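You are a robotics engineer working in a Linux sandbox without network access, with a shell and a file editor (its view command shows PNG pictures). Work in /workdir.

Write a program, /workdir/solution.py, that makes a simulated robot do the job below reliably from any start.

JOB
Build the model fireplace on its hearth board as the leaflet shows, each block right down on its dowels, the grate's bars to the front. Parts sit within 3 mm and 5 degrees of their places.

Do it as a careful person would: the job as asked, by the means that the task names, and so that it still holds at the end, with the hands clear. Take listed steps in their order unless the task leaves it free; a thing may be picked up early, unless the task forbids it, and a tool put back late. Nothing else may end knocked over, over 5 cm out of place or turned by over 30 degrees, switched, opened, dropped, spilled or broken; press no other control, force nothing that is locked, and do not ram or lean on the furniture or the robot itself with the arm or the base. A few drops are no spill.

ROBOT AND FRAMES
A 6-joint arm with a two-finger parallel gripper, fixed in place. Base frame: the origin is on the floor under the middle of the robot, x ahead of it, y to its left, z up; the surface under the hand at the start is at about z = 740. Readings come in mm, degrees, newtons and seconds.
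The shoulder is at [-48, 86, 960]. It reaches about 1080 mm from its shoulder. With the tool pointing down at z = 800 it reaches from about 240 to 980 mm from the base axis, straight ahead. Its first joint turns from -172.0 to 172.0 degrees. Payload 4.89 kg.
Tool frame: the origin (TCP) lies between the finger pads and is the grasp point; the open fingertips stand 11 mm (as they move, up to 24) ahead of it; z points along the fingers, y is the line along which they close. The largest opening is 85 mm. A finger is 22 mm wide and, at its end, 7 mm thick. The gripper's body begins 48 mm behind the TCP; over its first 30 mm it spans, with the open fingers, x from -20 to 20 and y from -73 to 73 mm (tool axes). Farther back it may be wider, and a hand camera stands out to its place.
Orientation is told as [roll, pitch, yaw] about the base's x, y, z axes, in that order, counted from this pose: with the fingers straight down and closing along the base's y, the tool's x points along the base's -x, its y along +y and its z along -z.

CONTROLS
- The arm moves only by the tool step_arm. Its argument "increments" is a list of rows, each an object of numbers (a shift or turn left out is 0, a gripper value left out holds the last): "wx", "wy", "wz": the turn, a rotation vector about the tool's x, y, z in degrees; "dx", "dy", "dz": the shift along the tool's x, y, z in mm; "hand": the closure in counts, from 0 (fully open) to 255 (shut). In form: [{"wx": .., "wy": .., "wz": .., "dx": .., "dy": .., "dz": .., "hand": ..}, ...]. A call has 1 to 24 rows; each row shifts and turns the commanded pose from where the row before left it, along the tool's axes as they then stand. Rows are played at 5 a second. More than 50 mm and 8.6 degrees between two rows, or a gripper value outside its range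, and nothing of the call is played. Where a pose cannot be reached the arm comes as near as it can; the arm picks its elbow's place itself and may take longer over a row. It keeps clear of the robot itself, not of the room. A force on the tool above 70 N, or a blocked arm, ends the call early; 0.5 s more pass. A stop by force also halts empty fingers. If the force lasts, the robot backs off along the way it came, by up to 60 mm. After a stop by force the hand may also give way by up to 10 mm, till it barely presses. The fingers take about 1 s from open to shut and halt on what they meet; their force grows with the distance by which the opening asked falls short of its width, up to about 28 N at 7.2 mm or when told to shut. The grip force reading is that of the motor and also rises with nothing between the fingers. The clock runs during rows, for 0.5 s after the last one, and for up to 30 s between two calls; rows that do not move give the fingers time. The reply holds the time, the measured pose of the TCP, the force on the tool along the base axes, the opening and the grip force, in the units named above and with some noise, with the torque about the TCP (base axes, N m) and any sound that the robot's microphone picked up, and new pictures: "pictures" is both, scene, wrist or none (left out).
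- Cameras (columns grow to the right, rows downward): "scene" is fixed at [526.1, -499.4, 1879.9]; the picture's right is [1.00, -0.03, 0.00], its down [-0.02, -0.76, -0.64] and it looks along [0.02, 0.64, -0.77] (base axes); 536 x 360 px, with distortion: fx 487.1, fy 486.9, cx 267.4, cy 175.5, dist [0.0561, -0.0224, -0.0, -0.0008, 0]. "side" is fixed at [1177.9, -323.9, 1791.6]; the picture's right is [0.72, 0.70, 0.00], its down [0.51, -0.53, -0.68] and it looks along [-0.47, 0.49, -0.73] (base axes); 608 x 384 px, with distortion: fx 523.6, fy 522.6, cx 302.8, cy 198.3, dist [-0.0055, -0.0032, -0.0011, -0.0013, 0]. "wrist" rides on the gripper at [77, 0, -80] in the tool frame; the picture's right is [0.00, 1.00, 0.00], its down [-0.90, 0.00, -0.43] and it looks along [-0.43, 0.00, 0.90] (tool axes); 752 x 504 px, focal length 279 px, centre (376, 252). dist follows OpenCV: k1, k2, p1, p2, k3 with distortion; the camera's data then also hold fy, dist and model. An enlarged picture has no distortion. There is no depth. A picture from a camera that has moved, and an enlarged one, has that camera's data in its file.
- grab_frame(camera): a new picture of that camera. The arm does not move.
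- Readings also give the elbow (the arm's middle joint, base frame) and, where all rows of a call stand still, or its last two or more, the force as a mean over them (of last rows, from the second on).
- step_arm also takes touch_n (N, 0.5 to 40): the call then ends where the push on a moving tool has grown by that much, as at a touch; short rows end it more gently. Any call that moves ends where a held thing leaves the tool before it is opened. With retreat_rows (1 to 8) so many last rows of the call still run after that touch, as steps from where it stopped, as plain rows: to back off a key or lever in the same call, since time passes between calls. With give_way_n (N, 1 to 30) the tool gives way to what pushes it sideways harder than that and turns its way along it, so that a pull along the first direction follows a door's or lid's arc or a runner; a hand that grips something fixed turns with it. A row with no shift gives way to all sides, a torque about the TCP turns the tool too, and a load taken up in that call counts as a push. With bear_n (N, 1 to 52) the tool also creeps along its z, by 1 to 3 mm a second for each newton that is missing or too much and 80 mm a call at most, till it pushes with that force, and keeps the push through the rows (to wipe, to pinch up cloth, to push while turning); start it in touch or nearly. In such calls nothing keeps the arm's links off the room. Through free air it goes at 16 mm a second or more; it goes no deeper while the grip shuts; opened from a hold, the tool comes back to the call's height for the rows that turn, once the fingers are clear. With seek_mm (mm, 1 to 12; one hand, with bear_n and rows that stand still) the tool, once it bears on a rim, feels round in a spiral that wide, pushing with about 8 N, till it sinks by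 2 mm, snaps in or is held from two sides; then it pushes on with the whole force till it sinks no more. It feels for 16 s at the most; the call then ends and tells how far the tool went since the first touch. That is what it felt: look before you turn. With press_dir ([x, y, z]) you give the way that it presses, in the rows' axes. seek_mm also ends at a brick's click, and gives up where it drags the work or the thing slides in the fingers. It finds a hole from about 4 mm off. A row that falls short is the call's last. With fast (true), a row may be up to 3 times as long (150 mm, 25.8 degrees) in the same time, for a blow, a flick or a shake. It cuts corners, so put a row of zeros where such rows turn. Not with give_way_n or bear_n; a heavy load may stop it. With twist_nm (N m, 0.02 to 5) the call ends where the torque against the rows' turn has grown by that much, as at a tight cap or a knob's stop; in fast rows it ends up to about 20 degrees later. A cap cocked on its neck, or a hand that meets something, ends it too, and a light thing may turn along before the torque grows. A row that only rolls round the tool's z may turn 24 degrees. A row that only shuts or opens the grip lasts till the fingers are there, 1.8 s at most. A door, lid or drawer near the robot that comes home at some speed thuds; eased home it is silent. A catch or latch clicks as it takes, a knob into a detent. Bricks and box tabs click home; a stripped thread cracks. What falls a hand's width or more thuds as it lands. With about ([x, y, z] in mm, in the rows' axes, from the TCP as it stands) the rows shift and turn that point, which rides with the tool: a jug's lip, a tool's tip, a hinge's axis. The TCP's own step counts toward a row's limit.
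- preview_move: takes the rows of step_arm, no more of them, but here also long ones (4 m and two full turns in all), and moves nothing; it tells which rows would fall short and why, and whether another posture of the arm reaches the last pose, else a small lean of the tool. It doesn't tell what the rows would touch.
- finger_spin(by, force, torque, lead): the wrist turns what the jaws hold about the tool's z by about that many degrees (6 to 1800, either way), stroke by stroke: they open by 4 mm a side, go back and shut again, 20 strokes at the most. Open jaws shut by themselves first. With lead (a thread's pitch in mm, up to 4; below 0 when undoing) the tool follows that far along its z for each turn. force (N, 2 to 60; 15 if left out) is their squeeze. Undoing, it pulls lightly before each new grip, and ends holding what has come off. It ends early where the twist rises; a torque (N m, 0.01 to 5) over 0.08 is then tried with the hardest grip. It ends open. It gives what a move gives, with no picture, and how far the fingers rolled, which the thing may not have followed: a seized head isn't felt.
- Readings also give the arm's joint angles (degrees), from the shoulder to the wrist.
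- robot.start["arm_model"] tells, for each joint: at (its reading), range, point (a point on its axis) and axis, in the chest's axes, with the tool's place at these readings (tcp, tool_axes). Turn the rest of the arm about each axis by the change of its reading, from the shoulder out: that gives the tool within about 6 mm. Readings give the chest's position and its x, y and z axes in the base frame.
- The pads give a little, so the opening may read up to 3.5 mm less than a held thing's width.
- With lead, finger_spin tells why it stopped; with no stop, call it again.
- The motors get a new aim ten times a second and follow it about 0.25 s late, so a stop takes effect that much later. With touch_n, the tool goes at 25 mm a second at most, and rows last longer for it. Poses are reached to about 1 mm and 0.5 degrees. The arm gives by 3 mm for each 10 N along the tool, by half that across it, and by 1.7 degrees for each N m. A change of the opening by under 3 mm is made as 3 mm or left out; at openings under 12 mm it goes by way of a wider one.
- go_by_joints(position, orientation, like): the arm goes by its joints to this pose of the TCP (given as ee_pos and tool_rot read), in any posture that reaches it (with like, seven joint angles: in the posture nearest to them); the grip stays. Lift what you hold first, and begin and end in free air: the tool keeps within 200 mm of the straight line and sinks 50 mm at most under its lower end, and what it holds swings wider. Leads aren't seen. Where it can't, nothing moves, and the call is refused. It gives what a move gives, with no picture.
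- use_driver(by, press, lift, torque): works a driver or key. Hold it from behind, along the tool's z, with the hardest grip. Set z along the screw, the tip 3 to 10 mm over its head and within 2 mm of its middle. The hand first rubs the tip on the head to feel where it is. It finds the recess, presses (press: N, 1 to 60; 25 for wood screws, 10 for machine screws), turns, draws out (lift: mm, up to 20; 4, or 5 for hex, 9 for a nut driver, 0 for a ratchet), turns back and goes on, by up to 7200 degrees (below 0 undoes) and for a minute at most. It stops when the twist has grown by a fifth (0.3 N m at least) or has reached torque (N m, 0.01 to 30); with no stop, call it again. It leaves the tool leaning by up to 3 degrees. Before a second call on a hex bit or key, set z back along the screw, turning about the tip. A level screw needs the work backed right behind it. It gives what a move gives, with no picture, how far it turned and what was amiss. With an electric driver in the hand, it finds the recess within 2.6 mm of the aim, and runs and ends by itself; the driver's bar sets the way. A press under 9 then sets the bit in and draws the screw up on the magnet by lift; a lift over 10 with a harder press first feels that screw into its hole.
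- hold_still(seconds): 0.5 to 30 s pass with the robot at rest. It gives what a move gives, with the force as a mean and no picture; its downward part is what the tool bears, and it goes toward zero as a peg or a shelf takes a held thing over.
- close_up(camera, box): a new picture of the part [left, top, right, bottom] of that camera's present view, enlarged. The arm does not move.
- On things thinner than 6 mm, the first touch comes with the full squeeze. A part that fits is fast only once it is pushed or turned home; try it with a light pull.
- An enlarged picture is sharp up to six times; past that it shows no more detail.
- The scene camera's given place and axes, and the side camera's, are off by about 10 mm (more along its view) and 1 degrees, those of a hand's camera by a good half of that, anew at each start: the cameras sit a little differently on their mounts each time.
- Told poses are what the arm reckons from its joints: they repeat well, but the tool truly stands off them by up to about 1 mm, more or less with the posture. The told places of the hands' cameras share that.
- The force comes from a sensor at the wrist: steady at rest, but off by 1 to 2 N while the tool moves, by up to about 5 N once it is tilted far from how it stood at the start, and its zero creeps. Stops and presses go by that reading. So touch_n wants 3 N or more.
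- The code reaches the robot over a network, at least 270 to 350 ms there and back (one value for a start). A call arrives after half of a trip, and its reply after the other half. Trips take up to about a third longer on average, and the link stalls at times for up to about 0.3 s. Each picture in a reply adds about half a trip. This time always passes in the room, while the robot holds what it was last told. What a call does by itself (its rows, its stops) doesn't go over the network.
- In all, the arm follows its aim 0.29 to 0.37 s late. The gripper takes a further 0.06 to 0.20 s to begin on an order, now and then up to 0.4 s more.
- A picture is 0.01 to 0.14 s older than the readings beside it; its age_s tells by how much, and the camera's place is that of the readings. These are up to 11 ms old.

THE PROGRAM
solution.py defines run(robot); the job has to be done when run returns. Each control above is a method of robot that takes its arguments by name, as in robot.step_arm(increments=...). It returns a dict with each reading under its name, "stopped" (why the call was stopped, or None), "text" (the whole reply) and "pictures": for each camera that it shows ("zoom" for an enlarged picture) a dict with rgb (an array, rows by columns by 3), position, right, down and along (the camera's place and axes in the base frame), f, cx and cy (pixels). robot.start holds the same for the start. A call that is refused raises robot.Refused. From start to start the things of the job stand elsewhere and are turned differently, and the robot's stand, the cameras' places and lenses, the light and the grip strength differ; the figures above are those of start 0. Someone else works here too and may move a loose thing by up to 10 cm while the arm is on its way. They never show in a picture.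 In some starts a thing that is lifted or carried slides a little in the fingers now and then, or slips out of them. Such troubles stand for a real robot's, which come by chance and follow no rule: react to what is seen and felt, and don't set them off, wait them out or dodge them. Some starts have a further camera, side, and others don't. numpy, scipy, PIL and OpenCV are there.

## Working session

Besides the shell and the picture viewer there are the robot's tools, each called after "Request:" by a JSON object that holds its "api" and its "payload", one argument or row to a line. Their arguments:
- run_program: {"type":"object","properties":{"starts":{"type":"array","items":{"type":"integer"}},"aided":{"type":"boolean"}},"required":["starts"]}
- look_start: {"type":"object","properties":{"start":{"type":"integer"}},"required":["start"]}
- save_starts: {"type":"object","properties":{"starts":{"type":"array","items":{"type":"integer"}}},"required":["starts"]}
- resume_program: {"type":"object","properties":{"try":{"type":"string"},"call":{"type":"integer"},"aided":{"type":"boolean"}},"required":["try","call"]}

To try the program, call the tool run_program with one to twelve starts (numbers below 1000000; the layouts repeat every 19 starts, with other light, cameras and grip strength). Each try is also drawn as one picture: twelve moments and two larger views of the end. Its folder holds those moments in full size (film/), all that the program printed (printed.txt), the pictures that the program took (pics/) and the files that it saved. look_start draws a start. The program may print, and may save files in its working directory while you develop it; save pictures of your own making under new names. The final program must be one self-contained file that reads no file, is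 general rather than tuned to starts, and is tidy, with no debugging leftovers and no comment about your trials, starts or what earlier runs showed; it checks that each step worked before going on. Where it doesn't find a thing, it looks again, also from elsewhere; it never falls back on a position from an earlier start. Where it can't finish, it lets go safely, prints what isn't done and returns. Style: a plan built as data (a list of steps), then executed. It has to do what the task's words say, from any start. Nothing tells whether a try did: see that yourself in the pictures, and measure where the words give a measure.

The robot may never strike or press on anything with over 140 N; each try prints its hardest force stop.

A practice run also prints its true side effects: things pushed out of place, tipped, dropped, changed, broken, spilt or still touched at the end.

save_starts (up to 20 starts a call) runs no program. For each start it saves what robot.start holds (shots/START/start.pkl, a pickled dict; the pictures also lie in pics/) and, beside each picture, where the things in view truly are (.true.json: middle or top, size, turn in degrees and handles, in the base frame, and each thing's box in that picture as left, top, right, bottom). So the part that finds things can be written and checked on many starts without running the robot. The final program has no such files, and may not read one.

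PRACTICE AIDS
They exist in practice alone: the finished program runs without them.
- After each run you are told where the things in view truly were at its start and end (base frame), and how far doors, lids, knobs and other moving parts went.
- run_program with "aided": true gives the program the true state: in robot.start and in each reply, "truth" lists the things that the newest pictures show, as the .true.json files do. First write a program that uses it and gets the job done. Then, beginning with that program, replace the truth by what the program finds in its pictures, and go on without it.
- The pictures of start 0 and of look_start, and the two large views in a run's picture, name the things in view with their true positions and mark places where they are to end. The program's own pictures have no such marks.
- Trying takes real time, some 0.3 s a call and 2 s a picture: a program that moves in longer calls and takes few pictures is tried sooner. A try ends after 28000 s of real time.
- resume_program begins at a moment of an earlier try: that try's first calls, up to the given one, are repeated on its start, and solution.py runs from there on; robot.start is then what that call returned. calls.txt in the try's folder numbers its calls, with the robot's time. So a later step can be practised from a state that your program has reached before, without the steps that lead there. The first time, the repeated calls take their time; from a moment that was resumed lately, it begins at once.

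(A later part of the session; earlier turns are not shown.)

```bash
cd /workdir && ls && wc -l src/*.py && cat build.sh && cat src/00_head.py src/10_geom.py src/20_parts.py
```

```text
__pycache__
build.sh
pics
runs
shots
solution.py
src
start0
tmp
   26 src/00_head.py
  119 src/10_geom.py
  168 src/20_parts.py
  152 src/30_arm.py
  275 src/40_vision.py
  160 src/45_search.py
  163 src/50_room.py
  124 src/60_scout.py
  101 src/70_build.py
 1288 total
#!/bin/sh
cat src/[0-9]*.py $1 > solution.py && python3 -m py_compile solution.py
"""Build the model fireplace on its hearth board, in the order of the leaflet.

Lengths are in mm and angles in degrees; a pose is a 4 x 4 matrix. Everything is found
with the wrist camera, whose mount is first calibrated on the hearth board.
"""
import copy
import functools
import itertools
from dataclasses import dataclass, field

import cv2
import numpy as np
from scipy import ndimage
from scipy.optimize import least_squares
from scipy.spatial import ConvexHull
from scipy.spatial.transform import Rotation


class Trouble(Exception):
    """A step did not go as it should."""


class Dropped(Trouble):
    """The held part has left the fingers."""


# ---------------------------------------------------------------- geometry

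def pose(x=0.0, y=0.0, z=0.0, rx=0.0, ry=0.0, rz=0.0):
    """A shift and a rotation vector as a pose."""
    t = np.eye(4)
    t[:3, :3] = cv2.Rodrigues(np.radians([float(rx), float(ry), float(rz)]))[0]
    t[:3, 3] = x, y, z
    return t


def numbers(t):
    """The shift and the rotation vector of a pose."""
    return np.r_[t[:3, 3], Rotation.from_matrix(t[:3, :3]).as_rotvec(degrees=True)]


def inverse(t):
    back = np.eye(4)
    back[:3, :3] = t[:3, :3].T
    back[:3, 3] = -t[:3, :3].T @ t[:3, 3]
    return back


def apply(t, points):
    return np.asarray(points, float) @ t[:3, :3].T + t[:3, 3]


def moved(t, shift):
    """The pose shifted along the base axes."""
    t = t.copy()
    t[:3, 3] += shift
    return t


def raised(t, height):
    return moved(t, [0.0, 0.0, height])


def heading(vector):
    return float(np.degrees(np.arctan2(vector[1], vector[0])))


def wrapped(angle):
    return (angle + 180.0) % 360.0 - 180.0


def unit(vector):
    return vector / np.maximum(np.linalg.norm(vector, axis=-1, keepdims=True), 1e-9)


def apart(a, b):
    """The distance and the angle between two poses."""
    d = numbers(inverse(a) @ b)
    return float(np.linalg.norm(d[:3])), float(np.linalg.norm(d[3:]))


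def box(x0, x1, y0, y1, z0, z1):
    return np.array([[x0, y0, z0], [x1, y1, z1]], float)


def block(length, width, height):
    return box(-length / 2, length / 2, -width / 2, width / 2, 0, height)


def corners(b):
    return np.array(list(itertools.product(*b.T)))


class Boxes:
    """A set of oriented boxes: the pose of each one's middle, and its half sizes."""

    def __init__(self, poses, halves):
        self.poses = np.reshape(poses, (-1, 4, 4))
        self.halves = np.reshape(halves, (-1, 3))

    @classmethod
    def of(cls, limits, frame=np.eye(4)):
        return cls(frame @ pose(*limits.mean(0)), (limits[1] - limits[0]) / 2)

    @classmethod
    def joined(cls, sets):
        return cls(np.vstack([s.poses for s in sets]), np.vstack([s.halves for s in sets]))

    def at(self, t):
        return Boxes(t @ self.poses, self.halves)

    def grown(self, margin):
        return Boxes(self.poses, self.halves + margin)

    def gap(self, other, far=30.0):
        """The least room between the two sets, by separating axes; negative where they overlap."""
        shift = self.poses[:, None, :3, 3] - other.poses[:, :3, 3]
        outside = np.abs(np.einsum("nmi,mij->nmj", shift, other.poses[:, :3, :3])) - other.halves
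        i, j = np.nonzero(np.linalg.norm(np.maximum(outside, 0), axis=-1)
                          < np.linalg.norm(self.halves, axis=1)[:, None] + far)
        if not len(i):
            return far
        a, b = self.poses[i, :3, :3], other.poses[j, :3, :3]
        own, theirs = a.transpose(0, 2, 1), b.transpose(0, 2, 1)
        axes = np.hstack([own, theirs, np.cross(own[:, :, None], theirs[:, None]).reshape(-1, 9, 3)])
        lengths = np.linalg.norm(axes, axis=-1)
        gaps = (np.abs(axes @ shift[i, j, :, None]) - np.abs(axes @ a) @ self.halves[i, :, None]
                - np.abs(axes @ b) @ other.halves[j, :, None])[..., 0] / np.maximum(lengths, 1e-3)
        return min(far, float(np.where(lengths > 1e-3, gaps, -np.inf).max(1).min()))


DOWN = np.diag([-1.0, 1.0, -1.0, 1.0])


def tool_pose(position, yaw, pitch=0.0, roll=0.0):
    """Fingers down and the camera facing along yaw; pitch swings the fingers that way."""
    return pose(*position, rz=yaw) @ pose(ry=-pitch) @ pose(rx=roll) @ DOWN


def tool_angles(t):
    """The yaw, pitch and roll that tool_pose takes."""
    roll, pitch, yaw = Rotation.from_matrix((t @ DOWN)[:3, :3]).as_euler("xyz", degrees=True)
    return np.array([yaw, -pitch, roll])


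# ---------------------------------------------------------------- the kit

DOWEL = 7.0
SLAB_TOP = 37.0

# Each finish as yellowness, redness and brightness, counted from the table's wood.
FINISH = {
    "wood": (0.0, 0.0, 0.0), "board": (0.15, 0.13, -0.15),
    "stone": (-0.32, 0.0, -0.15), "slate": (-0.37, 0.0, -0.65), "soot": (-0.32, 0.0, -0.95),
    "iron": (-0.28, 0.0, -1.5), "clay": (0.1, 0.42, -0.7), "bark": (-0.12, 0.12, -1.0),
    "log": (0.05, 0.15, -0.8),
    "paper": (-0.29, 0.0, 0.15), "hand": (-0.28, 0.0, -1.5),
}


class Solid:
    """A convex piece of one finish."""

    def __init__(self, finish, points, frame=np.eye(4)):
        self.finish = finish
        self.points = apply(frame, points)
        self.planes = np.unique(ConvexHull(self.points).equations.round(5), axis=0)
        self.boxes = Boxes.of(np.array([np.min(points, 0), np.max(points, 0)]), frame)

    def hit(self, origin, rays):
        """How far along each ray the piece is met; inf for a miss."""
        gap = -(self.planes[:, :3] @ origin + self.planes[:, 3])
        slope = rays @ self.planes[:, :3].T
        with np.errstate(divide="ignore", invalid="ignore"):
            along = gap / slope
        enter = np.where(slope < 0, along, 0).max(1)
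        leave = np.where(slope >= 0, along, np.inf).min(1)
        return np.where(enter < leave, enter, np.inf)


def cuboid(finish, *limits):
    return Solid(finish, corners(box(*limits)))


def turned(finish, profile, x=0.0, y=0.0, z=0.0, sides=12):
    angles = np.arange(sides) * 2 * np.pi / sides
    return Solid(finish, [(x + r * np.cos(a), y + r * np.sin(a), z + h)
                          for r, h in profile for a in angles])


def dowels(places, z):
    return [turned("wood", [(2.55, 0), (2.55, 4.8), (1.4, DOWEL)], x, y, z) for x, y in places]


@dataclass(eq=False)
class Kind:
    """A part, in its own frame: the origin is under its middle, and its front faces -y."""

    name: str
    size: tuple
    solids: list
    turns: tuple = (0, 180)
    pegged: bool = True
    margin: float = 0.0

    def __post_init__(self):
        self.body = block(*self.size)
        self.points = np.vstack([s.points for s in self.solids])
        self.boxes = Boxes.joined([s.boxes for s in self.solids])


def masonry(name, length, width, height, pegs=()):
    """A brick block; its facing stands a little proud of its body."""
    x, y = length / 2 + 0.3, width / 2 + 0.2
    return Kind(name, (length, width, height),
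                [cuboid("stone", -x, x, -y, y, 0, height)] + dowels([(p, 0) for p in pegs], height))


HEARTH = Kind("hearth board", (270, 135, 20), [
    cuboid("board", -135, 135, -67.5, 67.5, 0, 20),
    cuboid("stone", -104.7, 104.7, -28.0, 49.5, 20, SLAB_TOP),
    cuboid("soot", -16, 16, 5.7, 33.7, SLAB_TOP - 0.1, SLAB_TOP + 0.05),
] + dowels([(s * x, y) for s in (-1, 1) for x, y in
            [(76.2, 6.7), (76.2, 38.7), (40.0, 42.2), (22.5, 15.7)]], SLAB_TOP), turns=(0,))
GRATE = Kind("fire grate", (26, 20, 13), [
    cuboid("iron", -12.7, 12.7, -10, 8, 0, 12.6), cuboid("iron", -13, 13, 7.8, 10, 0, 20.7),
], turns=(0,), pegged=False)
RACK = Kind("log rack", (30, 24, 21), [
    cuboid("log", -13.8, 13.8, -12.2, 12.2, 0, 19), cuboid("wood", -13.8, 7.8, -12.3, 12.3, 19, 20.5),
    cuboid("bark", 7.8, 13.8, -12.3, 12.3, 19, 21), cuboid("bark", 1.8, 4.9, -12.4, 12.4, 19, 20.6),
    cuboid("iron", -15, -13.8, -12, 12, 0, 21), cuboid("iron", 13.8, 15, -12, 12, 0, 21),
], turns=(0,), pegged=False)
BREAST = Kind("chimney breast", (56, 39, 77), [
    cuboid("stone", -28.2, 28.2, -19.6, 19.6, 26, 77),
    cuboid("stone", -28.2, -16.5, -19.6, 19.6, 0, 26), cuboid("stone", 16.5, 28.2, -19.6, 19.6, 0, 26),
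    cuboid("stone", -26, -16.5, -28, -19.6, 0, 36), cuboid("stone", 16.5, 26, -28, -19.6, 0, 36),
    cuboid("stone", -16.5, 16.5, -28, -19.6, 26, 36), cuboid("clay", -28, 28, -32.5, -19.6, 36, 41),
], turns=(0,))
PIER = masonry("brick pier", 20, 53, 77, [0])
PANEL = masonry("wall panel", 131, 14, 77)
LINTEL = masonry("lintel", 172.3, 53.3, 15, [-14, 14])
WIDE = masonry("wide chimney block", 56, 48, 55.5, [-14, 14])
SLIM = masonry("slim chimney block", 46, 32, 56, [-14, 14])
COPING = Kind("chimney coping", (56, 42, 12),
              [cuboid("slate", -28, 28, -21, 21, 0, 12)] + dowels([(0, 0)], 12))
POT = Kind("chimney pot", (17, 17, 23), [
    turned("clay", [(8.5, 0), (8.5, 3), (7.4, 8), (7.0, 20)], sides=24),
    turned("clay", [(8.45, 20), (8.45, 23)], sides=24),
], turns=tuple(range(0, 360, 30)))
LEAFLET = Kind("leaflet", (420, 136, 290), [
    Solid("paper", corners(box(-210, 210, 0, 3, 0, 303)), pose(y=-68, rx=-18)),
    Solid("paper", corners(box(-210, 210, -3, 0, 0, 291)), pose(y=68, rx=8)),
], turns=(0,), margin=6.0)


def furniture(length, depth):
    """The table, with the walls behind it and beyond its ends; the origin is on its top."""
    x, y = length / 2, depth / 2
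    return (Kind("table", (length, depth, 0), [cuboid("wood", -x, x, -y, y, -25, 0)]),
            Kind("walls", (0, 0, 0), [cuboid("stone", -x - 300, x + 300, y + 5, y + 100, 0, 900)] + [
                cuboid("stone", a, a + 100, -y, y, 0, 900) for a in (x + 60, -x - 160)], margin=5.0))


@dataclass(eq=False)
class Thing:
    """A part where it stands."""

    kind: Kind
    pose: np.ndarray

    @property
    def middle(self):
        return apply(self.pose, self.kind.body.mean(0))

    @property
    def points(self):
        return apply(self.pose, self.kind.points)

    @property
    def boxes(self):
        return self.kind.boxes.at(self.pose)

    @property
    def upright(self):
        return self.pose[2, 2] > 0.99


@dataclass
class Step:
    """One part of the leaflet: its place in the hearth's frame and the steps that it rests on."""

    name: str
    kind: Kind
    place: tuple
    on: tuple = ()


PLAN = [
    Step("grate", GRATE, (0, 19.7, SLAB_TOP)),
    Step("left log rack", RACK, (-47.2, 15.7, SLAB_TOP)),
    Step("right log rack", RACK, (47.2, 15.7, SLAB_TOP)),
    Step("chimney breast", BREAST, (0, 15.7, SLAB_TOP)),
    Step("left pier", PIER, (-76.2, 22.7, SLAB_TOP)),
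    Step("right pier", PIER, (76.2, 22.7, SLAB_TOP)),
    Step("wall panel", PANEL, (0, 42.2, SLAB_TOP)),
    Step("lintel", LINTEL, (0, 22.7, SLAB_TOP + 77), on=("left pier", "right pier")),
    Step("wide block", WIDE, (0, 22.7, SLAB_TOP + 92), on=("lintel",)),
    Step("slim block", SLIM, (0, 22.7, SLAB_TOP + 147.5), on=("wide block",)),
    Step("coping", COPING, (0, 22.7, SLAB_TOP + 203.5), on=("slim block",)),
    Step("pot", POT, (0, 22.7, SLAB_TOP + 215.5), on=("coping",)),
]
```

```bash
cd /workdir && cat src/30_arm.py src/50_room.py
```

```text
# ---------------------------------------------------------------- the arm

OPEN = 85.2
CAMERA = np.array([76.0, 0.0, -81.0])
CAMERA_HOUSING = Boxes.of(box(46, 102, -24, 24, -135, -58))


def tip_length(width):
    """How far the fingertips stand ahead of the TCP at an opening."""
    return float(np.interp(width, [0, 18, 35, 45, 55, 65, 75, OPEN],
                           [24.0, 24.3, 23.2, 21.9, 20.0, 17.7, 14.7, 11.0]))


@functools.lru_cache(maxsize=None)
def hand_shape(shut, wide):
    """The gripper in the tool's frame, as the fingers go between two openings."""
    tip, back, inner, outer = tip_length(shut), tip_length(wide), shut / 2, wide / 2
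    finger = [box(-11, 11, inner, outer + 7.5, back - 20, tip),
              box(-11, 11, inner, outer + 13, back - 37, tip - 20),
              box(-20, 20, inner, outer + 31, -60, tip - 37)]
    body = [box(-24, 24, -77, 77, -110, -48), box(-66, 46, -46, 46, -290, -78)]
    fingers = [Solid("hand", corners(b), pose(rz=turn)) for b in finger for turn in (0, 180)]
    return Kind("hand", (0, 0, 0), fingers + [Solid("hand", corners(b)) for b in body])


class Kinematics:
    """Closed-form posture of the arm, with its lengths taken from the robot's own model."""

    def __init__(self, start):
        model = start["arm_model"]
        points, axes = np.array(model["point"]) + start["chest position"], np.array(model["axis"])
        self.origin = points[0]
        self.upper, self.fore = (np.linalg.norm(np.cross(points[a] - points[b], axes[1]))
                                 for a, b in [(1, 3), (3, 4)])
        self.link = (points[6] - points[5]) @ -axes[5]
        self.offset = (points[5] - points[0]) @ axes[1]
        self.tool = (np.array(start["ee_pos"]) - points[5]) @ axes[6]
        self.roll_limit = model["range"][6][1] - 3.0

    def posture(self, t):
        """The first and last joints' angles and the places of the others; None if out of reach."""
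        wrist = t[:3, 3] - self.tool * t[:3, 2]
        rel = wrist - self.origin
        radius = np.hypot(rel[0], rel[1])
        if radius < 2 * self.offset:
            return None
        turn = np.arctan2(rel[1], rel[0]) - np.arcsin(self.offset / radius)
        across = np.array([-np.sin(turn), np.cos(turn), 0.0])
        if abs(across @ t[:3, 2]) > 0.87:
            return None
        link = unit(np.cross(t[:3, 2], across))
        reach = wrist - self.link * link - self.offset * across - self.origin
        length = np.linalg.norm(reach)
        roll = np.degrees(np.arctan2(link @ t[:3, 1], -link @ t[:3, 0]))
        if not 280 < length < self.upper + self.fore - 5 or abs(roll) > self.roll_limit:
            return None
        along = (self.upper ** 2 - self.fore ** 2 + length ** 2) / (2 * length)
        elbow = (along * reach + np.sqrt(self.upper ** 2 - along ** 2) * np.cross(reach, across)) / length
        return dict(turn=np.degrees(turn), roll=roll, across=across, joints=[
            self.origin + elbow, self.origin + reach, wrist - self.link * link, wrist])

    def links(self, t):
        """Boxes round the forearm, the wrist and the camera; None if the pose is out of reach."""
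        posture = self.posture(t)
        if posture is None:
            return None
        poses, halves = np.tile(np.eye(4), (3, 1, 1)), np.full((3, 3), 58.0)
        for k, (a, b) in enumerate(itertools.pairwise(posture["joints"])):
            along = unit(b - a)
            side = unit(np.cross(along, posture["across"] if k != 1 else [0, 0, 1]))
            poses[k, :3] = np.stack([along, side, np.cross(along, side), (a + b) / 2], 1)
            halves[k, 0] += np.linalg.norm(b - a) / 2
        return Boxes.joined([Boxes(poses, halves), CAMERA_HOUSING.at(t)])

    def sweep(self, a, b, step=40.0, turn=7.5):
        """Poses from a to b, turning the way that the last joint allows; None if out of reach."""
        ends = [self.posture(a), self.posture(b)]
        if ends[1] is None:
            return None
        first, last = tool_angles(a), tool_angles(b)
        change = wrapped(last - first)
        if ends[0] is not None:
            wanted = (ends[1]["turn"] - ends[1]["roll"]) - (ends[0]["turn"] - ends[0]["roll"])
            change[0] = wanted + wrapped(change[0] - wanted)
        shift = b[:3, 3] - a[:3, 3]
        count = int(max(np.linalg.norm(shift) / step, np.abs(change).sum() / turn)) + 1
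        path = [tool_pose(a[:3, 3] + shift * k / count, *(first + change * k / count))
                for k in range(1, count + 1)]
        return path if all(self.posture(t) for t in path) else None


class Arm:
    """Turns poses into rows, and keeps track of the commanded pose and of the grip."""

    def __init__(self, robot):
        self.robot = robot
        self.kinematics = Kinematics(robot.start)
        self.reading = robot.start
        self.aim = self.at
        self.holding = False

    @property
    def at(self):
        roll, pitch, yaw = self.reading["tool_rot"]
        return tool_pose(self.reading["ee_pos"], yaw, -pitch, roll)

    @property
    def width(self):
        return self.reading["width"]

    def _call(self, rows, **options):
        try:
            self.reading = self.robot.step_arm(increments=rows, **options)
        except self.robot.Refused as refusal:
            raise Trouble(f"a move was refused: {refusal}") from refusal
        return self.reading["stopped"]

    def play(self, path, **options):
        """Go through the poses. Returns why the arm stopped early, or None."""
        for first in range(0, len(path), 24):
            chunk = path[first:first + 24]
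            steps = [numbers(inverse(a) @ b) for a, b in zip([self.aim] + chunk, chunk)]
            travel = sum(np.linalg.norm(s[:3]) for s in steps)
            rows = [dict(zip(("dx", "dy", "dz", "wx", "wy", "wz"), map(float, s))) for s in steps]
            stopped = self._call(rows, **options)
            if stopped or apart(chunk[-1], self.at)[0] > 12:
                self.aim = self.at
                return stopped or "the arm fell short"
            drift = numbers(inverse(chunk[-1]) @ self.at)
            self.aim = chunk[-1] @ pose(*(drift * min(0.4, travel / 300)))
        return None

    def line(self, target, step=40.0):
        path = self.kinematics.sweep(self.aim, target, step)
        if path is None:
            raise Trouble("a pose is out of reach")
        return path

    def follow(self, path):
        """Go through poses in free air."""
        stopped = self.play(path)
        if stopped:
            raise Trouble(stopped)

    def go(self, target, step=40.0):
        self.follow(self.line(target, step))

    def set_width(self, width):
        counts = int(np.clip(round((OPEN - width) * 255 / OPEN), 0, 255))
        self._call([dict(hand=counts)])


# ---------------------------------------------------------------- ways through the room

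ROOM_TO_TRAVEL = 16.0


class Room:
    """What is known to stand where, and the ways of the hand through it."""

    def __init__(self, kinematics):
        self.kinematics = kinematics
        self.table = self.hearth = None
        self.walls = None
        self.fixtures, self.loose = [], []

    def things(self, *without):
        known = [self.table, self.walls, self.hearth] + self.fixtures + self.loose
        return [t for t in known if t is not None and t not in without]

    def obstacles(self, *without):
        return Boxes.joined([t.boxes.grown(t.kind.margin) for t in self.things(*without)])

    def clearance(self, path, shape, obstacles):
        """The least room round the arm and a shape in the tool's frame, over some poses."""
        links = [self.kinematics.links(t) for t in path]
        if None in links:
            return -np.inf
        return Boxes.joined(links + [shape.at(t) for t in path]).gap(obstacles)

    def hover(self, at, shape, obstacles):
        """How far the tool has to rise from a pose to be free to travel; None if it can't."""
        for height in range(20, 200, 10):
            room = self.clearance([raised(at, height)], shape, obstacles)
            if room >= ROOM_TO_TRAVEL:
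                return height
            if room == -np.inf:
                break
        return None

    def detours(self, a, b):
        """Ways from a to b as lists of poses: low and straight ones first."""
        front = -self.table.pose[:3, 1]

        def lifted(t, height, back):
            inward = -unit(t[:3, 3] * [1, 1, 0])
            t = moved(t, front * back + [0, 0, max(height - t[2, 3], 0)])
            shifts = (moved(t, inward * pull) for pull in range(0, 200, 20))
            return next((s for s in shifts if self.kinematics.posture(s)), t)

        yield [b]
        level = max(a[2, 3], b[2, 3])
        options = itertools.product((0, 30, 60, 100, 150, 210, 280), (0, 50, 110, 180))
        for up, back in sorted(options, key=lambda o: o[0] + 1.2 * o[1]):
            yield [lifted(a, level + up, back), lifted(b, level + up, back), b]
            if back:
                yield [lifted(a, level + up, 0), lifted(a, level + up, back),
                       lifted(b, level + up, back), lifted(b, level + up, 0), b]

    def route(self, a, b, shape):
        """A free path from a to b."""
        obstacles = self.obstacles()
        for wanted in (ROOM_TO_TRAVEL - 1, 8):
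            least = min(wanted, *(self.clearance([t], shape, obstacles) - 0.5 for t in (a, b)))
            for stops in self.detours(a, b):
                path = []
                for first, last in zip([a] + stops, stops):
                    leg = self.kinematics.sweep(first, last, step=30)
                    if leg is None or self.clearance(leg, shape, obstacles) < least:
                        break
                    path += leg + [last]
                else:
                    return path
        raise Trouble("there is no free way for the hand")


# ---------------------------------------------------------------- grasps

GRIP_PLAY, RELEASE_PLAY = 10, 7
PAD = np.array([(x, 0, -z) for x in np.linspace(-10, 10, 9) for z in np.linspace(1, 25, 11)])


@dataclass
class Grasp:
    """The tool's pose in a part's frame."""

    tool: np.ndarray
    width: float
    cost: float

    def hand(self, play=0):
        return hand_shape(round(self.width), round(self.width) + play)


@dataclass
class Move:
    """How a part is taken, where it is put down, and how high the hand hovers at each end."""

    grasp: Grasp
    target: np.ndarray
    lift: float
    drop: float


def grasps(part):
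    """The ways to take a part as it stands, the firmest first."""
    kind, found = part.kind, []
    for turn, axis in itertools.product((0, 30, 60) if len(kind.turns) > 2 else (0,), range(3)):
        at, width = part.pose @ pose(rz=turn), kind.size[axis]
        if width > OPEN - 8 or abs(at[2, axis]) > 0.15:
            continue
        frame = pose(*part.middle, rz=heading(at[:3, axis]) - 90)
        half = apply(inverse(frame) @ at, corners(kind.body)).max(0)
        to_part = inverse(part.pose) @ frame
        reach = int((half[0] - 9) // 8)
        lows = {max(2.2, 2 * half[2] - bite) - half[2] for bite in (26, 18, 12, 8)}
        for side, tilt in itertools.product((0, 180), (0, 10, -10, 20, -20, 32, -32, 45, -45, 55, -55)):
            slant = tool_pose((0, 0, 11 * abs(np.sin(np.radians(tilt)))), side, tilt)
            pad, tool = apply(slant, PAD), slant @ pose(z=-tip_length(width))
            for along, low in itertools.product(8.0 * np.arange(min(-reach, 0), max(reach, 0) + 1), lows):
                touching = (np.abs(pad[:, 0] + along) < half[0]) & (pad[:, 2] + low < half[2])
                if touching.mean() > 0.18:
                    lever = abs(pad[touching, 0].mean() + along)
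                    cost = touching.mean() ** -0.5 + lever / 25 + abs(tilt) / 20 + (tilt / 40) ** 2
                    found.append(Grasp(to_part @ moved(tool, [along, 0, low]), width, cost))
    return sorted(found, key=lambda g: g.cost)


def approach(room, part, grasp, play):
    """The cost and the height of a straight way down to a part; None if there is none."""
    at, hand = part.pose @ grasp.tool, grasp.hand(play)
    if at[2, 2] > -0.5 or room.clearance([at], hand.boxes, room.table.boxes) < 2:
        return None
    obstacles = room.obstacles(part, room.table)
    gap = room.clearance([at], hand.boxes, obstacles)
    if gap < 1.2:
        return None
    laden = Boxes.joined([hand.boxes, part.kind.boxes.at(inverse(grasp.tool))])
    heights = [room.hover(at, laden, room.obstacles(part)),
               room.hover(at, hand.boxes, Boxes.joined([obstacles, part.boxes]))]
    if None in heights:
        return None
    path = [raised(at, h) for h in range(15, max(heights), 15)]
    gap = min(gap, room.clearance(path, hand.boxes, obstacles))
    return (5 / min(gap, 14), max(heights)) if gap >= 1.2 else None


def plan_move(room, part, targets):
    """The best way to take a part and put it at one of the targets, given with their costs."""
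    best, least = None, np.inf
    remaining = copy.copy(room)
    remaining.loose = [t for t in room.loose if t is not part]
    for grasp in grasps(part):
        if grasp.cost + 0.7 >= least:
            break
        if not room.kinematics.posture(part.pose @ grasp.tool):
            continue
        fingers = hand_shape(round(grasp.width) + 2, round(grasp.width) + GRIP_PLAY).boxes
        pick = fingers.at(grasp.tool).gap(part.kind.boxes) > 0 and approach(room, part, grasp, GRIP_PLAY)
        for extra, target in targets if pick else []:
            cost = grasp.cost + pick[0] + extra
            put = cost + 0.35 < least and approach(remaining, Thing(part.kind, target), grasp, RELEASE_PLAY)
            if put and cost + put[0] < least:
                best, least = Move(grasp, target, pick[1], put[1]), cost + put[0]
    return best
```

```bash
cd /workdir && cat src/40_vision.py
```

```text
# ---------------------------------------------------------------- pictures

def log_colour(rgb, blur=0.8):
    logs = np.log(cv2.GaussianBlur(rgb.astype(np.float32), (0, 0), blur) + 8)
    yellow = logs[..., 1] - logs[..., 2]
    return np.dstack([yellow, logs[..., 0] - logs[..., 1] - 0.42 * yellow, logs[..., 1]])


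def shades(colour):
    """Colours in units that mix in a straight line across a blurred edge."""
    yellow, red, light = np.moveaxis(np.asarray(colour, np.float32), -1, 0)
    r, g, b = np.exp(light + red + 0.42 * yellow), np.exp(light), np.exp(light - yellow)
    return np.stack([(g - b) / 0.1, (r - g - 0.42 * (g - b)) / 0.08, g / 0.25], -1)


def disc(size):
    return cv2.getStructuringElement(cv2.MORPH_ELLIPSE, (size, size))


@dataclass
class Camera:
    """What is learnt about the wrist camera: its mount's error, its lens and the table's colour."""

    mount: np.ndarray = field(default_factory=lambda: np.eye(4))
    zoom: float = 0.9985
    wood: np.ndarray = None

    def learn_wood(self, pictures):
        colours = np.vstack([log_colour(p["rgb"])[::4, ::4].reshape(-1, 3) for p in pictures])
        wood = (colours[:, 0] > 0.22) & (np.abs(colours[:, 1]) < 0.13) & (colours[:, 2] > 4.3)
        if wood.mean() < 0.02:
            raise Trouble("the table is not in sight")
        self.wood = np.median(colours[wood], axis=0)


class View:
    """A wrist picture, with the hand as it stood."""

    def __init__(self, camera, picture, hand=None):
        self.camera = camera
        self.hand = hand
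        self.focal = picture["f"]
        self.centre = np.array([picture["cx"], picture["cy"]]) - 0.5
        self.shape = np.array(picture["rgb"].shape[1::-1])
        left, _, right = np.linalg.svd(np.stack([picture[k] for k in ("right", "down", "along")], 1))
        self.told = pose(*picture["position"])
        self.told[:3, :3] = left @ right
        self.colour = (log_colour(picture["rgb"]) - camera.wood).astype(np.float32)
        self.shades = shades(self.colour)

    @property
    def pose(self):
        return self.told @ self.camera.mount

    def pixels(self, points):
        seen = apply(inverse(self.pose), points)
        return seen[..., :2] / np.maximum(seen[..., 2:], 1.0) * self.focal * self.camera.zoom + self.centre

    def rays(self, pixels):
        flat = (pixels - self.centre) / (self.focal * self.camera.zoom)
        return unit(np.c_[flat, np.ones(len(flat))]) @ self.pose[:3, :3].T

    def shows(self, pixels, border=0):
        return ((pixels >= border) & (pixels <= self.shape - 1 - border)).all(-1)

    def scale(self, point):
        """Pixels to a mm at a point."""
        return self.focal / max(apply(inverse(self.pose), point)[2], 1.0)

    @staticmethod
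    def sample(image, pixels, outside=0):
        grid = pixels.reshape(len(pixels), -1, 2).astype(np.float32)
        found = cv2.remap(image, grid, None, cv2.INTER_LINEAR, borderValue=(outside,) * 4)
        return found.reshape(pixels.shape[:-1] + image.shape[2:])

    def bare_table(self):
        """The pixels that show the table top."""
        yellow, red, light = cv2.split(self.colour)
        wood = (np.abs(yellow) < 0.12) & (np.abs(red) < 0.06) & (light > -0.7)
        if wood.mean() > 0.1:
            yellow, red, light = (c - np.median(c[wood]) for c in (yellow, red, light))
        size = 2 * int(self.focal / 65) + 1
        groove = cv2.morphologyEx(light, cv2.MORPH_BLACKHAT, disc(size))
        other = (yellow < -0.12) | (red > 0.13) | (light < -0.95) | (groove > 0.14)
        return 1 - cv2.morphologyEx(other.astype(np.uint8), cv2.MORPH_CLOSE, disc(size))

    def silhouette(self, things):
        mask = np.zeros(self.shape[::-1], np.uint8)
        back = inverse(self.pose)
        for thing in things:
            for solid in thing.kind.solids:
                points = apply(back @ thing.pose, solid.points)
                near, far = points[points[:, 2] < 20], points[points[:, 2] >= 20]
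                if len(far):
                    share = (20 - near[:, None, 2:]) / (far[:, 2:] - near[:, None, 2:])
                    cut = (near[:, None] + share * (far - near[:, None])).reshape(-1, 3)
                    pixels = self.pixels(apply(self.pose, np.vstack([far, cut])))
                    cv2.fillConvexPoly(mask, cv2.convexHull(pixels.round().astype(np.int32)), 1)
        return mask

    def unexplained(self, things):
        """The pixels that show neither the bare table, which comes first, nor any of the things."""
        table, *others = things
        size = 2 * int(self.focal / 130) + 1
        known = cv2.dilate(self.silhouette(others + ([self.hand] if self.hand else [])), disc(size))
        return cv2.erode(self.silhouette([table]), disc(3 * size)) & (1 - known) & (1 - self.bare_table)

    def cast(self, pixels, things):
        """The solid that each pixel shows (None for the background)."""
        rays = self.rays(pixels)
        nearest = np.full(len(rays), np.inf)
        solids = np.full(len(rays), None)
        low, high = pixels.min(0), pixels.max(0)
        for thing in things + ([self.hand] if self.hand else []):
            outline = self.pixels(thing.points)
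            if (outline.max(0) < low).any() or (outline.min(0) > high).any():
                continue
            back = inverse(thing.pose)
            origin, turned_rays = apply(back, self.pose[:3, 3]), rays @ back[:3, :3].T
            for solid in thing.kind.solids:
                depth = solid.hit(origin, turned_rays)
                solids[depth < nearest] = solid
                nearest = np.minimum(nearest, depth)
        return solids


def finishes(solids):
    return np.array([s.finish if s else "stone" for s in solids])


def shades_of(solids):
    return shades([FINISH[name] for name in finishes(solids)])


@dataclass
class Outline:
    """Points on a part's visible edges, and where the picture shows those edges."""

    view: View
    points: np.ndarray
    normals: np.ndarray
    contrast: np.ndarray
    marks: np.ndarray = None
    found: np.ndarray = None

    @classmethod
    def of(cls, view, thing, others, spacing=7.0):
        points, normals, owners = [], [], []
        for solid in thing.kind.solids:
            pixels = view.pixels(apply(thing.pose, solid.points))
            ring = cv2.convexHull(pixels.astype(np.float32), returnPoints=False)[:, 0]
            for a, b in zip(ring, np.roll(ring, -1)):
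                along = pixels[b] - pixels[a]
                count = int(np.clip(np.linalg.norm(along) / spacing + 0.7, 0, 24))
                share = (np.arange(count)[:, None] + 0.5) / max(count, 1)
                points += list(solid.points[a] + share * (solid.points[b] - solid.points[a]))
                normals += [unit(np.array([along[1], -along[0]]))] * count
                owners += [solid] * count
        points, normals = np.reshape(points, (-1, 3)), np.reshape(normals, (-1, 2))
        pixels = view.pixels(apply(thing.pose, points))
        keep = view.shows(pixels, 3)
        if not keep.any():
            return cls(view, points[keep], normals[keep], points[keep])
        inner, outer = np.split(view.cast(np.vstack([pixels - 0.8 * normals, pixels + 1.5 * normals]),
                                          [thing] + others), 2)
        contrast = shades_of(outer) - shades_of(inner)
        keep &= (inner == np.array(owners)) & (finishes(outer) != "hand")
        keep &= np.linalg.norm(contrast, axis=1) > 1.2
        return cls(view, points[keep], normals[keep], contrast[keep])

    def search(self, at, reach):
        """Look along each normal for the change of colour that is due there."""
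        pixels = self.view.pixels(apply(at, self.points))
        steps = np.arange(-np.ceil(reach) - 1, np.ceil(reach) + 1.5)
        tangents = self.normals[:, ::-1] * [1, -1]
        grid = (pixels[:, None, None] + steps[:, None, None] * self.normals[:, None, None]
                + np.array([-1.0, 0.0, 1.0])[:, None] * tangents[:, None, None])
        colour = View.sample(self.view.shades, grid, np.nan).mean(2)
        profile = np.einsum("nsc,nc->ns", colour, unit(self.contrast))
        rise = np.nan_to_num(profile[:, 2:] - profile[:, :-2])
        rise /= np.linalg.norm(self.contrast, axis=1, keepdims=True)
        best = np.argmax(rise * np.exp(-0.7 * (steps[1:-1] / reach) ** 2), axis=1)
        best = np.clip(best, 1, rise.shape[1] - 2)
        before, peak, after = (rise[np.arange(len(best)), best + k] for k in (-1, 0, 1))
        bend = np.minimum(before - 2 * peak + after, -1e-6)
        offset = steps[best + 1] + np.clip(0.5 * (before - after) / bend, -1, 1)
        self.marks = pixels + offset[:, None] * self.normals
        self.found = (peak > 0.12) & (peak >= before) & (peak >= after)

    def misfit(self, at):
        """How far the found edges lie from the part's edges, in pixels."""
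        error = ((self.view.pixels(apply(at, self.points)) - self.marks) * self.normals).sum(1)
        return error[self.found]


def outlines(views, thing, others, reach):
    """The thing's outline in each view that shows it, sought within reach (mm)."""
    seen = [Outline.of(view, thing, others) for view in views]
    seen = [o for o in seen if len(o.points) >= 6]
    for outline in seen:
        outline.search(thing.pose, max(reach * outline.view.scale(thing.middle), 2.5))
    return seen


def support(seen, thing, tolerance):
    """The share of the due edges that the pictures show within tolerance (mm)."""
    near = sum((np.abs(o.misfit(thing.pose)) < max(1.2, tolerance * o.view.scale(thing.middle))).sum()
               for o in seen)
    return near / max(sum(len(o.points) for o in seen), 12)


def solve(errors, spread, softness):
    """Robust Gauss-Newton for a few numbers, each held near zero by its spread."""
    values = np.zeros(len(spread))
    for _ in range(5):
        now = errors(values)
        slope = np.stack([(errors(values + step) - now) / 1e-3 for step in 1e-3 * np.eye(len(spread))], 1)
        weight = 1 / (softness ** 2 + now ** 2)
        hold = 1 / np.square(spread)
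        values -= np.linalg.solve((slope.T * weight) @ slope + np.diag(hold),
                                  (slope.T * weight) @ now + hold * values)
    return values


ON_TABLE = (10, 10, 0, 0, 0, 15)


def fit(views, thing, others, reaches=(6, 3, 1.5, 0.8), freedom=ON_TABLE, axes=np.eye(3)):
    """The thing moved onto its edges in the views, and how well they bear it out.

    freedom tells how far it may shift along and turn about the given axes.
    """
    free = np.flatnonzero(freedom)
    pivot = pose(*thing.middle)
    pivot[:3, :3] = axes
    held = inverse(pivot) @ thing.pose
    total = np.zeros(6)

    def placed(change):
        values = total.copy()
        values[free] += change
        return pivot @ pose(*values) @ held

    seen = []
    for reach in reaches:
        seen = outlines(views, thing, others, reach)
        if sum(o.found.sum() for o in seen) < 8:
            return thing, 0.0
        softness = max(0.5, reach * np.mean([o.view.scale(thing.middle) for o in seen]) / 4)
        total[free] += solve(lambda change: np.concatenate([o.misfit(placed(change)) for o in seen]),
                             np.array(freedom, float)[free], softness)
        thing = Thing(thing.kind, placed(0.0))
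    return thing, support(seen, thing, 0.6 * reaches[-1])


def calibrate(camera, views, hearth, others, rise):
    """Fit the camera's mount and the hearth's pose, its height within rise, to several views."""
    seen = []
    for reach in (16, 10, 6, 3, 1.5, 1, 0.8):
        seen = outlines(views, hearth, others, reach)
        if len(seen) < 3:
            return hearth, 0.0
        mount, zoom, at = camera.mount, camera.zoom, hearth.pose

        def errors(change):
            camera.mount, camera.zoom = mount @ pose(*change[:6]), zoom + change[6] / 100
            hearth.pose = at @ pose(*change[7:10], rz=change[10])
            return np.concatenate([o.misfit(hearth.pose) for o in seen])

        errors(solve(errors, [5, 5, 8, 0.6, 0.6, 0.6, 0.02, 10, 10, rise, 3],
                     max(0.5, reach / 2)))
    return hearth, support(seen, hearth, 0.5)
```

```bash
cd /workdir && cat src/45_search.py
```

```text
# ---------------------------------------------------------------- finding things

SURE = 0.5


class Grid:
    """A level grid round a frame's origin, onto which pictures are laid at any height."""

    def __init__(self, frame, length, depth, cell):
        self.cell = cell
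        self.shape = int(length / cell), int(depth / cell)
        self.frame = frame @ pose(-length / 2, -depth / 2)

    def lay(self, view, image, height=0.0, outside=0):
        seen = inverse(view.pose) @ raised(self.frame, height)
        focal = view.focal * view.camera.zoom
        lens = np.array([[focal, 0, view.centre[0]], [0, focal, view.centre[1]], [0, 0, 1]])
        warp = lens @ (seen[:3, [0, 1, 3]] * [self.cell, self.cell, 1])
        return cv2.warpPerspective(image.astype(np.uint8), warp, self.shape, borderValue=outside,
                                   flags=cv2.INTER_NEAREST | cv2.WARP_INVERSE_MAP)

    def place(self, column, row, turn):
        return self.frame @ pose(column * self.cell, row * self.cell, rz=turn)

    def outline(self, mask):
        """The pose, length and width of the least rectangle round a mask."""
        (column, row), (length, width), turn = cv2.minAreaRect(cv2.findNonZero(mask.astype(np.uint8)))
        if length < width:
            length, width, turn = width, length, turn + 90
        return self.place(column, row, turn), (length + 1) * self.cell, (width + 1) * self.cell

    def rectangles(self, image, length, width, count, rim=0.0):
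        """The poses at which a rectangle, or its rim alone, stands out best in a map."""
        reach = int((np.hypot(length, width) / 2 + 12) / self.cell)
        x, y = np.mgrid[-reach:reach + 1, -reach:reach + 1][::-1] * self.cell
        turns = np.arange(0, 180, np.clip(500 / length, 2, 15))
        scores = []
        for c, s in zip(np.cos(np.radians(turns)), np.sin(np.radians(turns))):
            out = np.maximum(np.abs(c * x + s * y) - length / 2, np.abs(c * y - s * x) - width / 2)
            inner, outer = (out < -1) & (out > -(rim or width)), (out > 2) & (out < 9)
            kernel = inner / inner.sum() - 0.6 * outer / outer.sum()
            scores.append(cv2.filter2D(image.astype(np.float32), -1, kernel.astype(np.float32),
                                       borderType=cv2.BORDER_CONSTANT))
        best, turn = np.max(scores, axis=0), turns[np.argmax(scores, axis=0)]
        for _ in range(count):
            _, score, _, (column, row) = cv2.minMaxLoc(best)
            if score > 0.25:
                yield self.place(column, row, turn[row, column])
            cv2.circle(best, (column, row), int((width / 2 + 6) / self.cell), 0, -1)


def blobs(mask, least):
    """The connected pieces of a mask with at least so many cells, the largest first."""
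    count, labels, stats, _ = cv2.connectedComponentsWithStats(mask.astype(np.uint8))
    areas = stats[:, cv2.CC_STAT_AREA]
    return [labels == k for k in sorted(range(1, count), key=lambda k: -areas[k]) if areas[k] >= least]


def find_table(views, height):
    """The table and the walls round it, from the wood that the views show."""
    grid = Grid(pose(400, 0, height), 2400, 2400, 4.0)
    votes = sum(grid.lay(view, view.bare_table) for view in views)
    pieces = blobs(cv2.morphologyEx(np.uint8(votes > 0), cv2.MORPH_OPEN, disc(21)), 1500)
    if not pieces:
        raise Trouble("the table is not in sight")
    at, length, depth = grid.outline(np.any(pieces, axis=0))
    if at[:3, 1] @ at[:3, 3] < 0:
        at = at @ pose(rz=180)
    return [Thing(kind, at) for kind in furniture(length, depth)]


def best_views(views, point, count):
    """The views that show a point largest and most nearly from above."""
    showing = [v for v in views if v.shows(v.pixels(point), 15)]
    return sorted(showing, key=lambda v: -v.scale(point) * unit(v.pose[:3, 3] - point)[2] ** 4)[:count]


def find_hearth(views, table):
    """The hearth board by its red rim, and its front by the slab that lies on it."""
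    grid = Grid(table.pose, *table.kind.size[:2], 4.0)
    fits = []
    for view in views:
        rim = (view.colour[..., 1] > 0.06) & (view.colour[..., 0] > -0.05)
        for at in grid.rectangles(grid.lay(view, rim, HEARTH.size[2]), *HEARTH.size[:2], 1, rim=20):
            fits += [fit([view], Thing(HEARTH, at @ pose(rz=turn)), [table], (10, 6, 3, 1.5),
                         (10, 10, 8, 1, 1, 5)) for turn in (0, 180)]
    hearth, sure = max(fits, key=lambda f: f[1], default=(None, 0))
    if sure < SURE:
        return None
    return Thing(HEARTH, pose(*hearth.pose[:2, 3], table.pose[2, 3], rz=heading(hearth.pose[:, 0])))


class Survey:
    """What stands on the table, from the space that the views leave when the bare top is cut away."""

    def __init__(self, views, known):
        self.views, self.known = views, list(known)
        self.table = known[0]
        self.grid = Grid(self.table.pose, *self.table.kind.size[:2], 2.0)
        self.heights = np.zeros(self.grid.shape[::-1])
        standing = np.ones(self.heights.shape, bool)
        bare = [cv2.erode(view.bare_table, disc(3)) for view in views]
        for height in itertools.chain(range(4, 88, 4), range(88, 200, 12)):
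            for view, mask in zip(views, bare):
                standing &= self.grid.lay(view, mask, height) == 0
            self.heights[standing] = height

    def unexplained(self, height):
        """For each cell, how many views show something unknown at a height."""
        return sum(self.grid.lay(v, v.unexplained(self.known), height) for v in self.views)

    def standing(self, height):
        return (self.heights >= max(height - 12, height / 3)) & (self.unexplained(height / 2) > 0)

    def match(self, kind, guesses, count=3, reaches=(6, 3, 1.5, 1)):
        """The guess that the pictures bear out best, fitted to them; None if they bear out none."""
        fits = [fit(best_views(self.views, at[:3, 3], count), Thing(kind, at), self.known, reaches)
                for at in guesses]
        taken = Boxes.joined([t.boxes for t in self.known[2:]])
        for thing, sure in sorted(fits, key=lambda f: -f[1]):
            if sure > SURE and thing.boxes.gap(taken) > -4:
                thing.sure = sure
                self.known.append(thing)
                return thing
        return None

    def find(self, kind, rests=(np.eye(4),)):
        """A part that lies in any of the given ways."""
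        guesses = []
        for rest in rests:
            body = apply(rest, corners(kind.body))
            rest = moved(rest, -np.r_[body.mean(0)[:2], body[:, 2].min()])
            length, width, height = np.ptp(body, axis=0)
            alike = 360 // len(kind.turns) if rest[2, 2] > 0.9 else 360
            turns = range(0, alike, 180 if abs(length - width) > 10 else 90 if length > 40 else 45)
            guesses += [at @ pose(rz=turn) @ rest
                        for at in self.grid.rectangles(self.standing(height), length, width, 3)
                        for turn in turns]
        return self.match(kind, guesses)

    def find_leaflet(self):
        """The leaflet by the front of its foot, as the table behind it can't be seen."""
        length, depth, _ = LEAFLET.size
        strips = self.grid.rectangles(self.heights > 0, length, depth / 2, 3)
        return self.match(LEAFLET, [at @ pose(rz=turn) @ pose(y=depth / 4)
                                    for at in strips for turn in (0, 180)], 8, (14, 8, 4))

    def leftovers(self):
        unknown = np.uint8((self.heights > 0) & (self.unexplained(6) > 1))
        return blobs(cv2.morphologyEx(unknown, cv2.MORPH_OPEN, disc(5)), 30)

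    def clutter(self):
        """Boxes round whatever else stands on the table."""
        solids = []
        for blob in self.leftovers():
            for low, high in [(0, 30), (30, 60), (60, 90), (90, 200)]:
                if (blob & (self.heights > low)).sum() > 20:
                    at, length, width = self.grid.outline(blob & (self.heights > low))
                    solids.append(Solid("stone", corners(block(length, width, high)), at))
        return [Thing(Kind("clutter", (0, 0, 0), solids, margin=2.0), np.eye(4))] if solids else []
```

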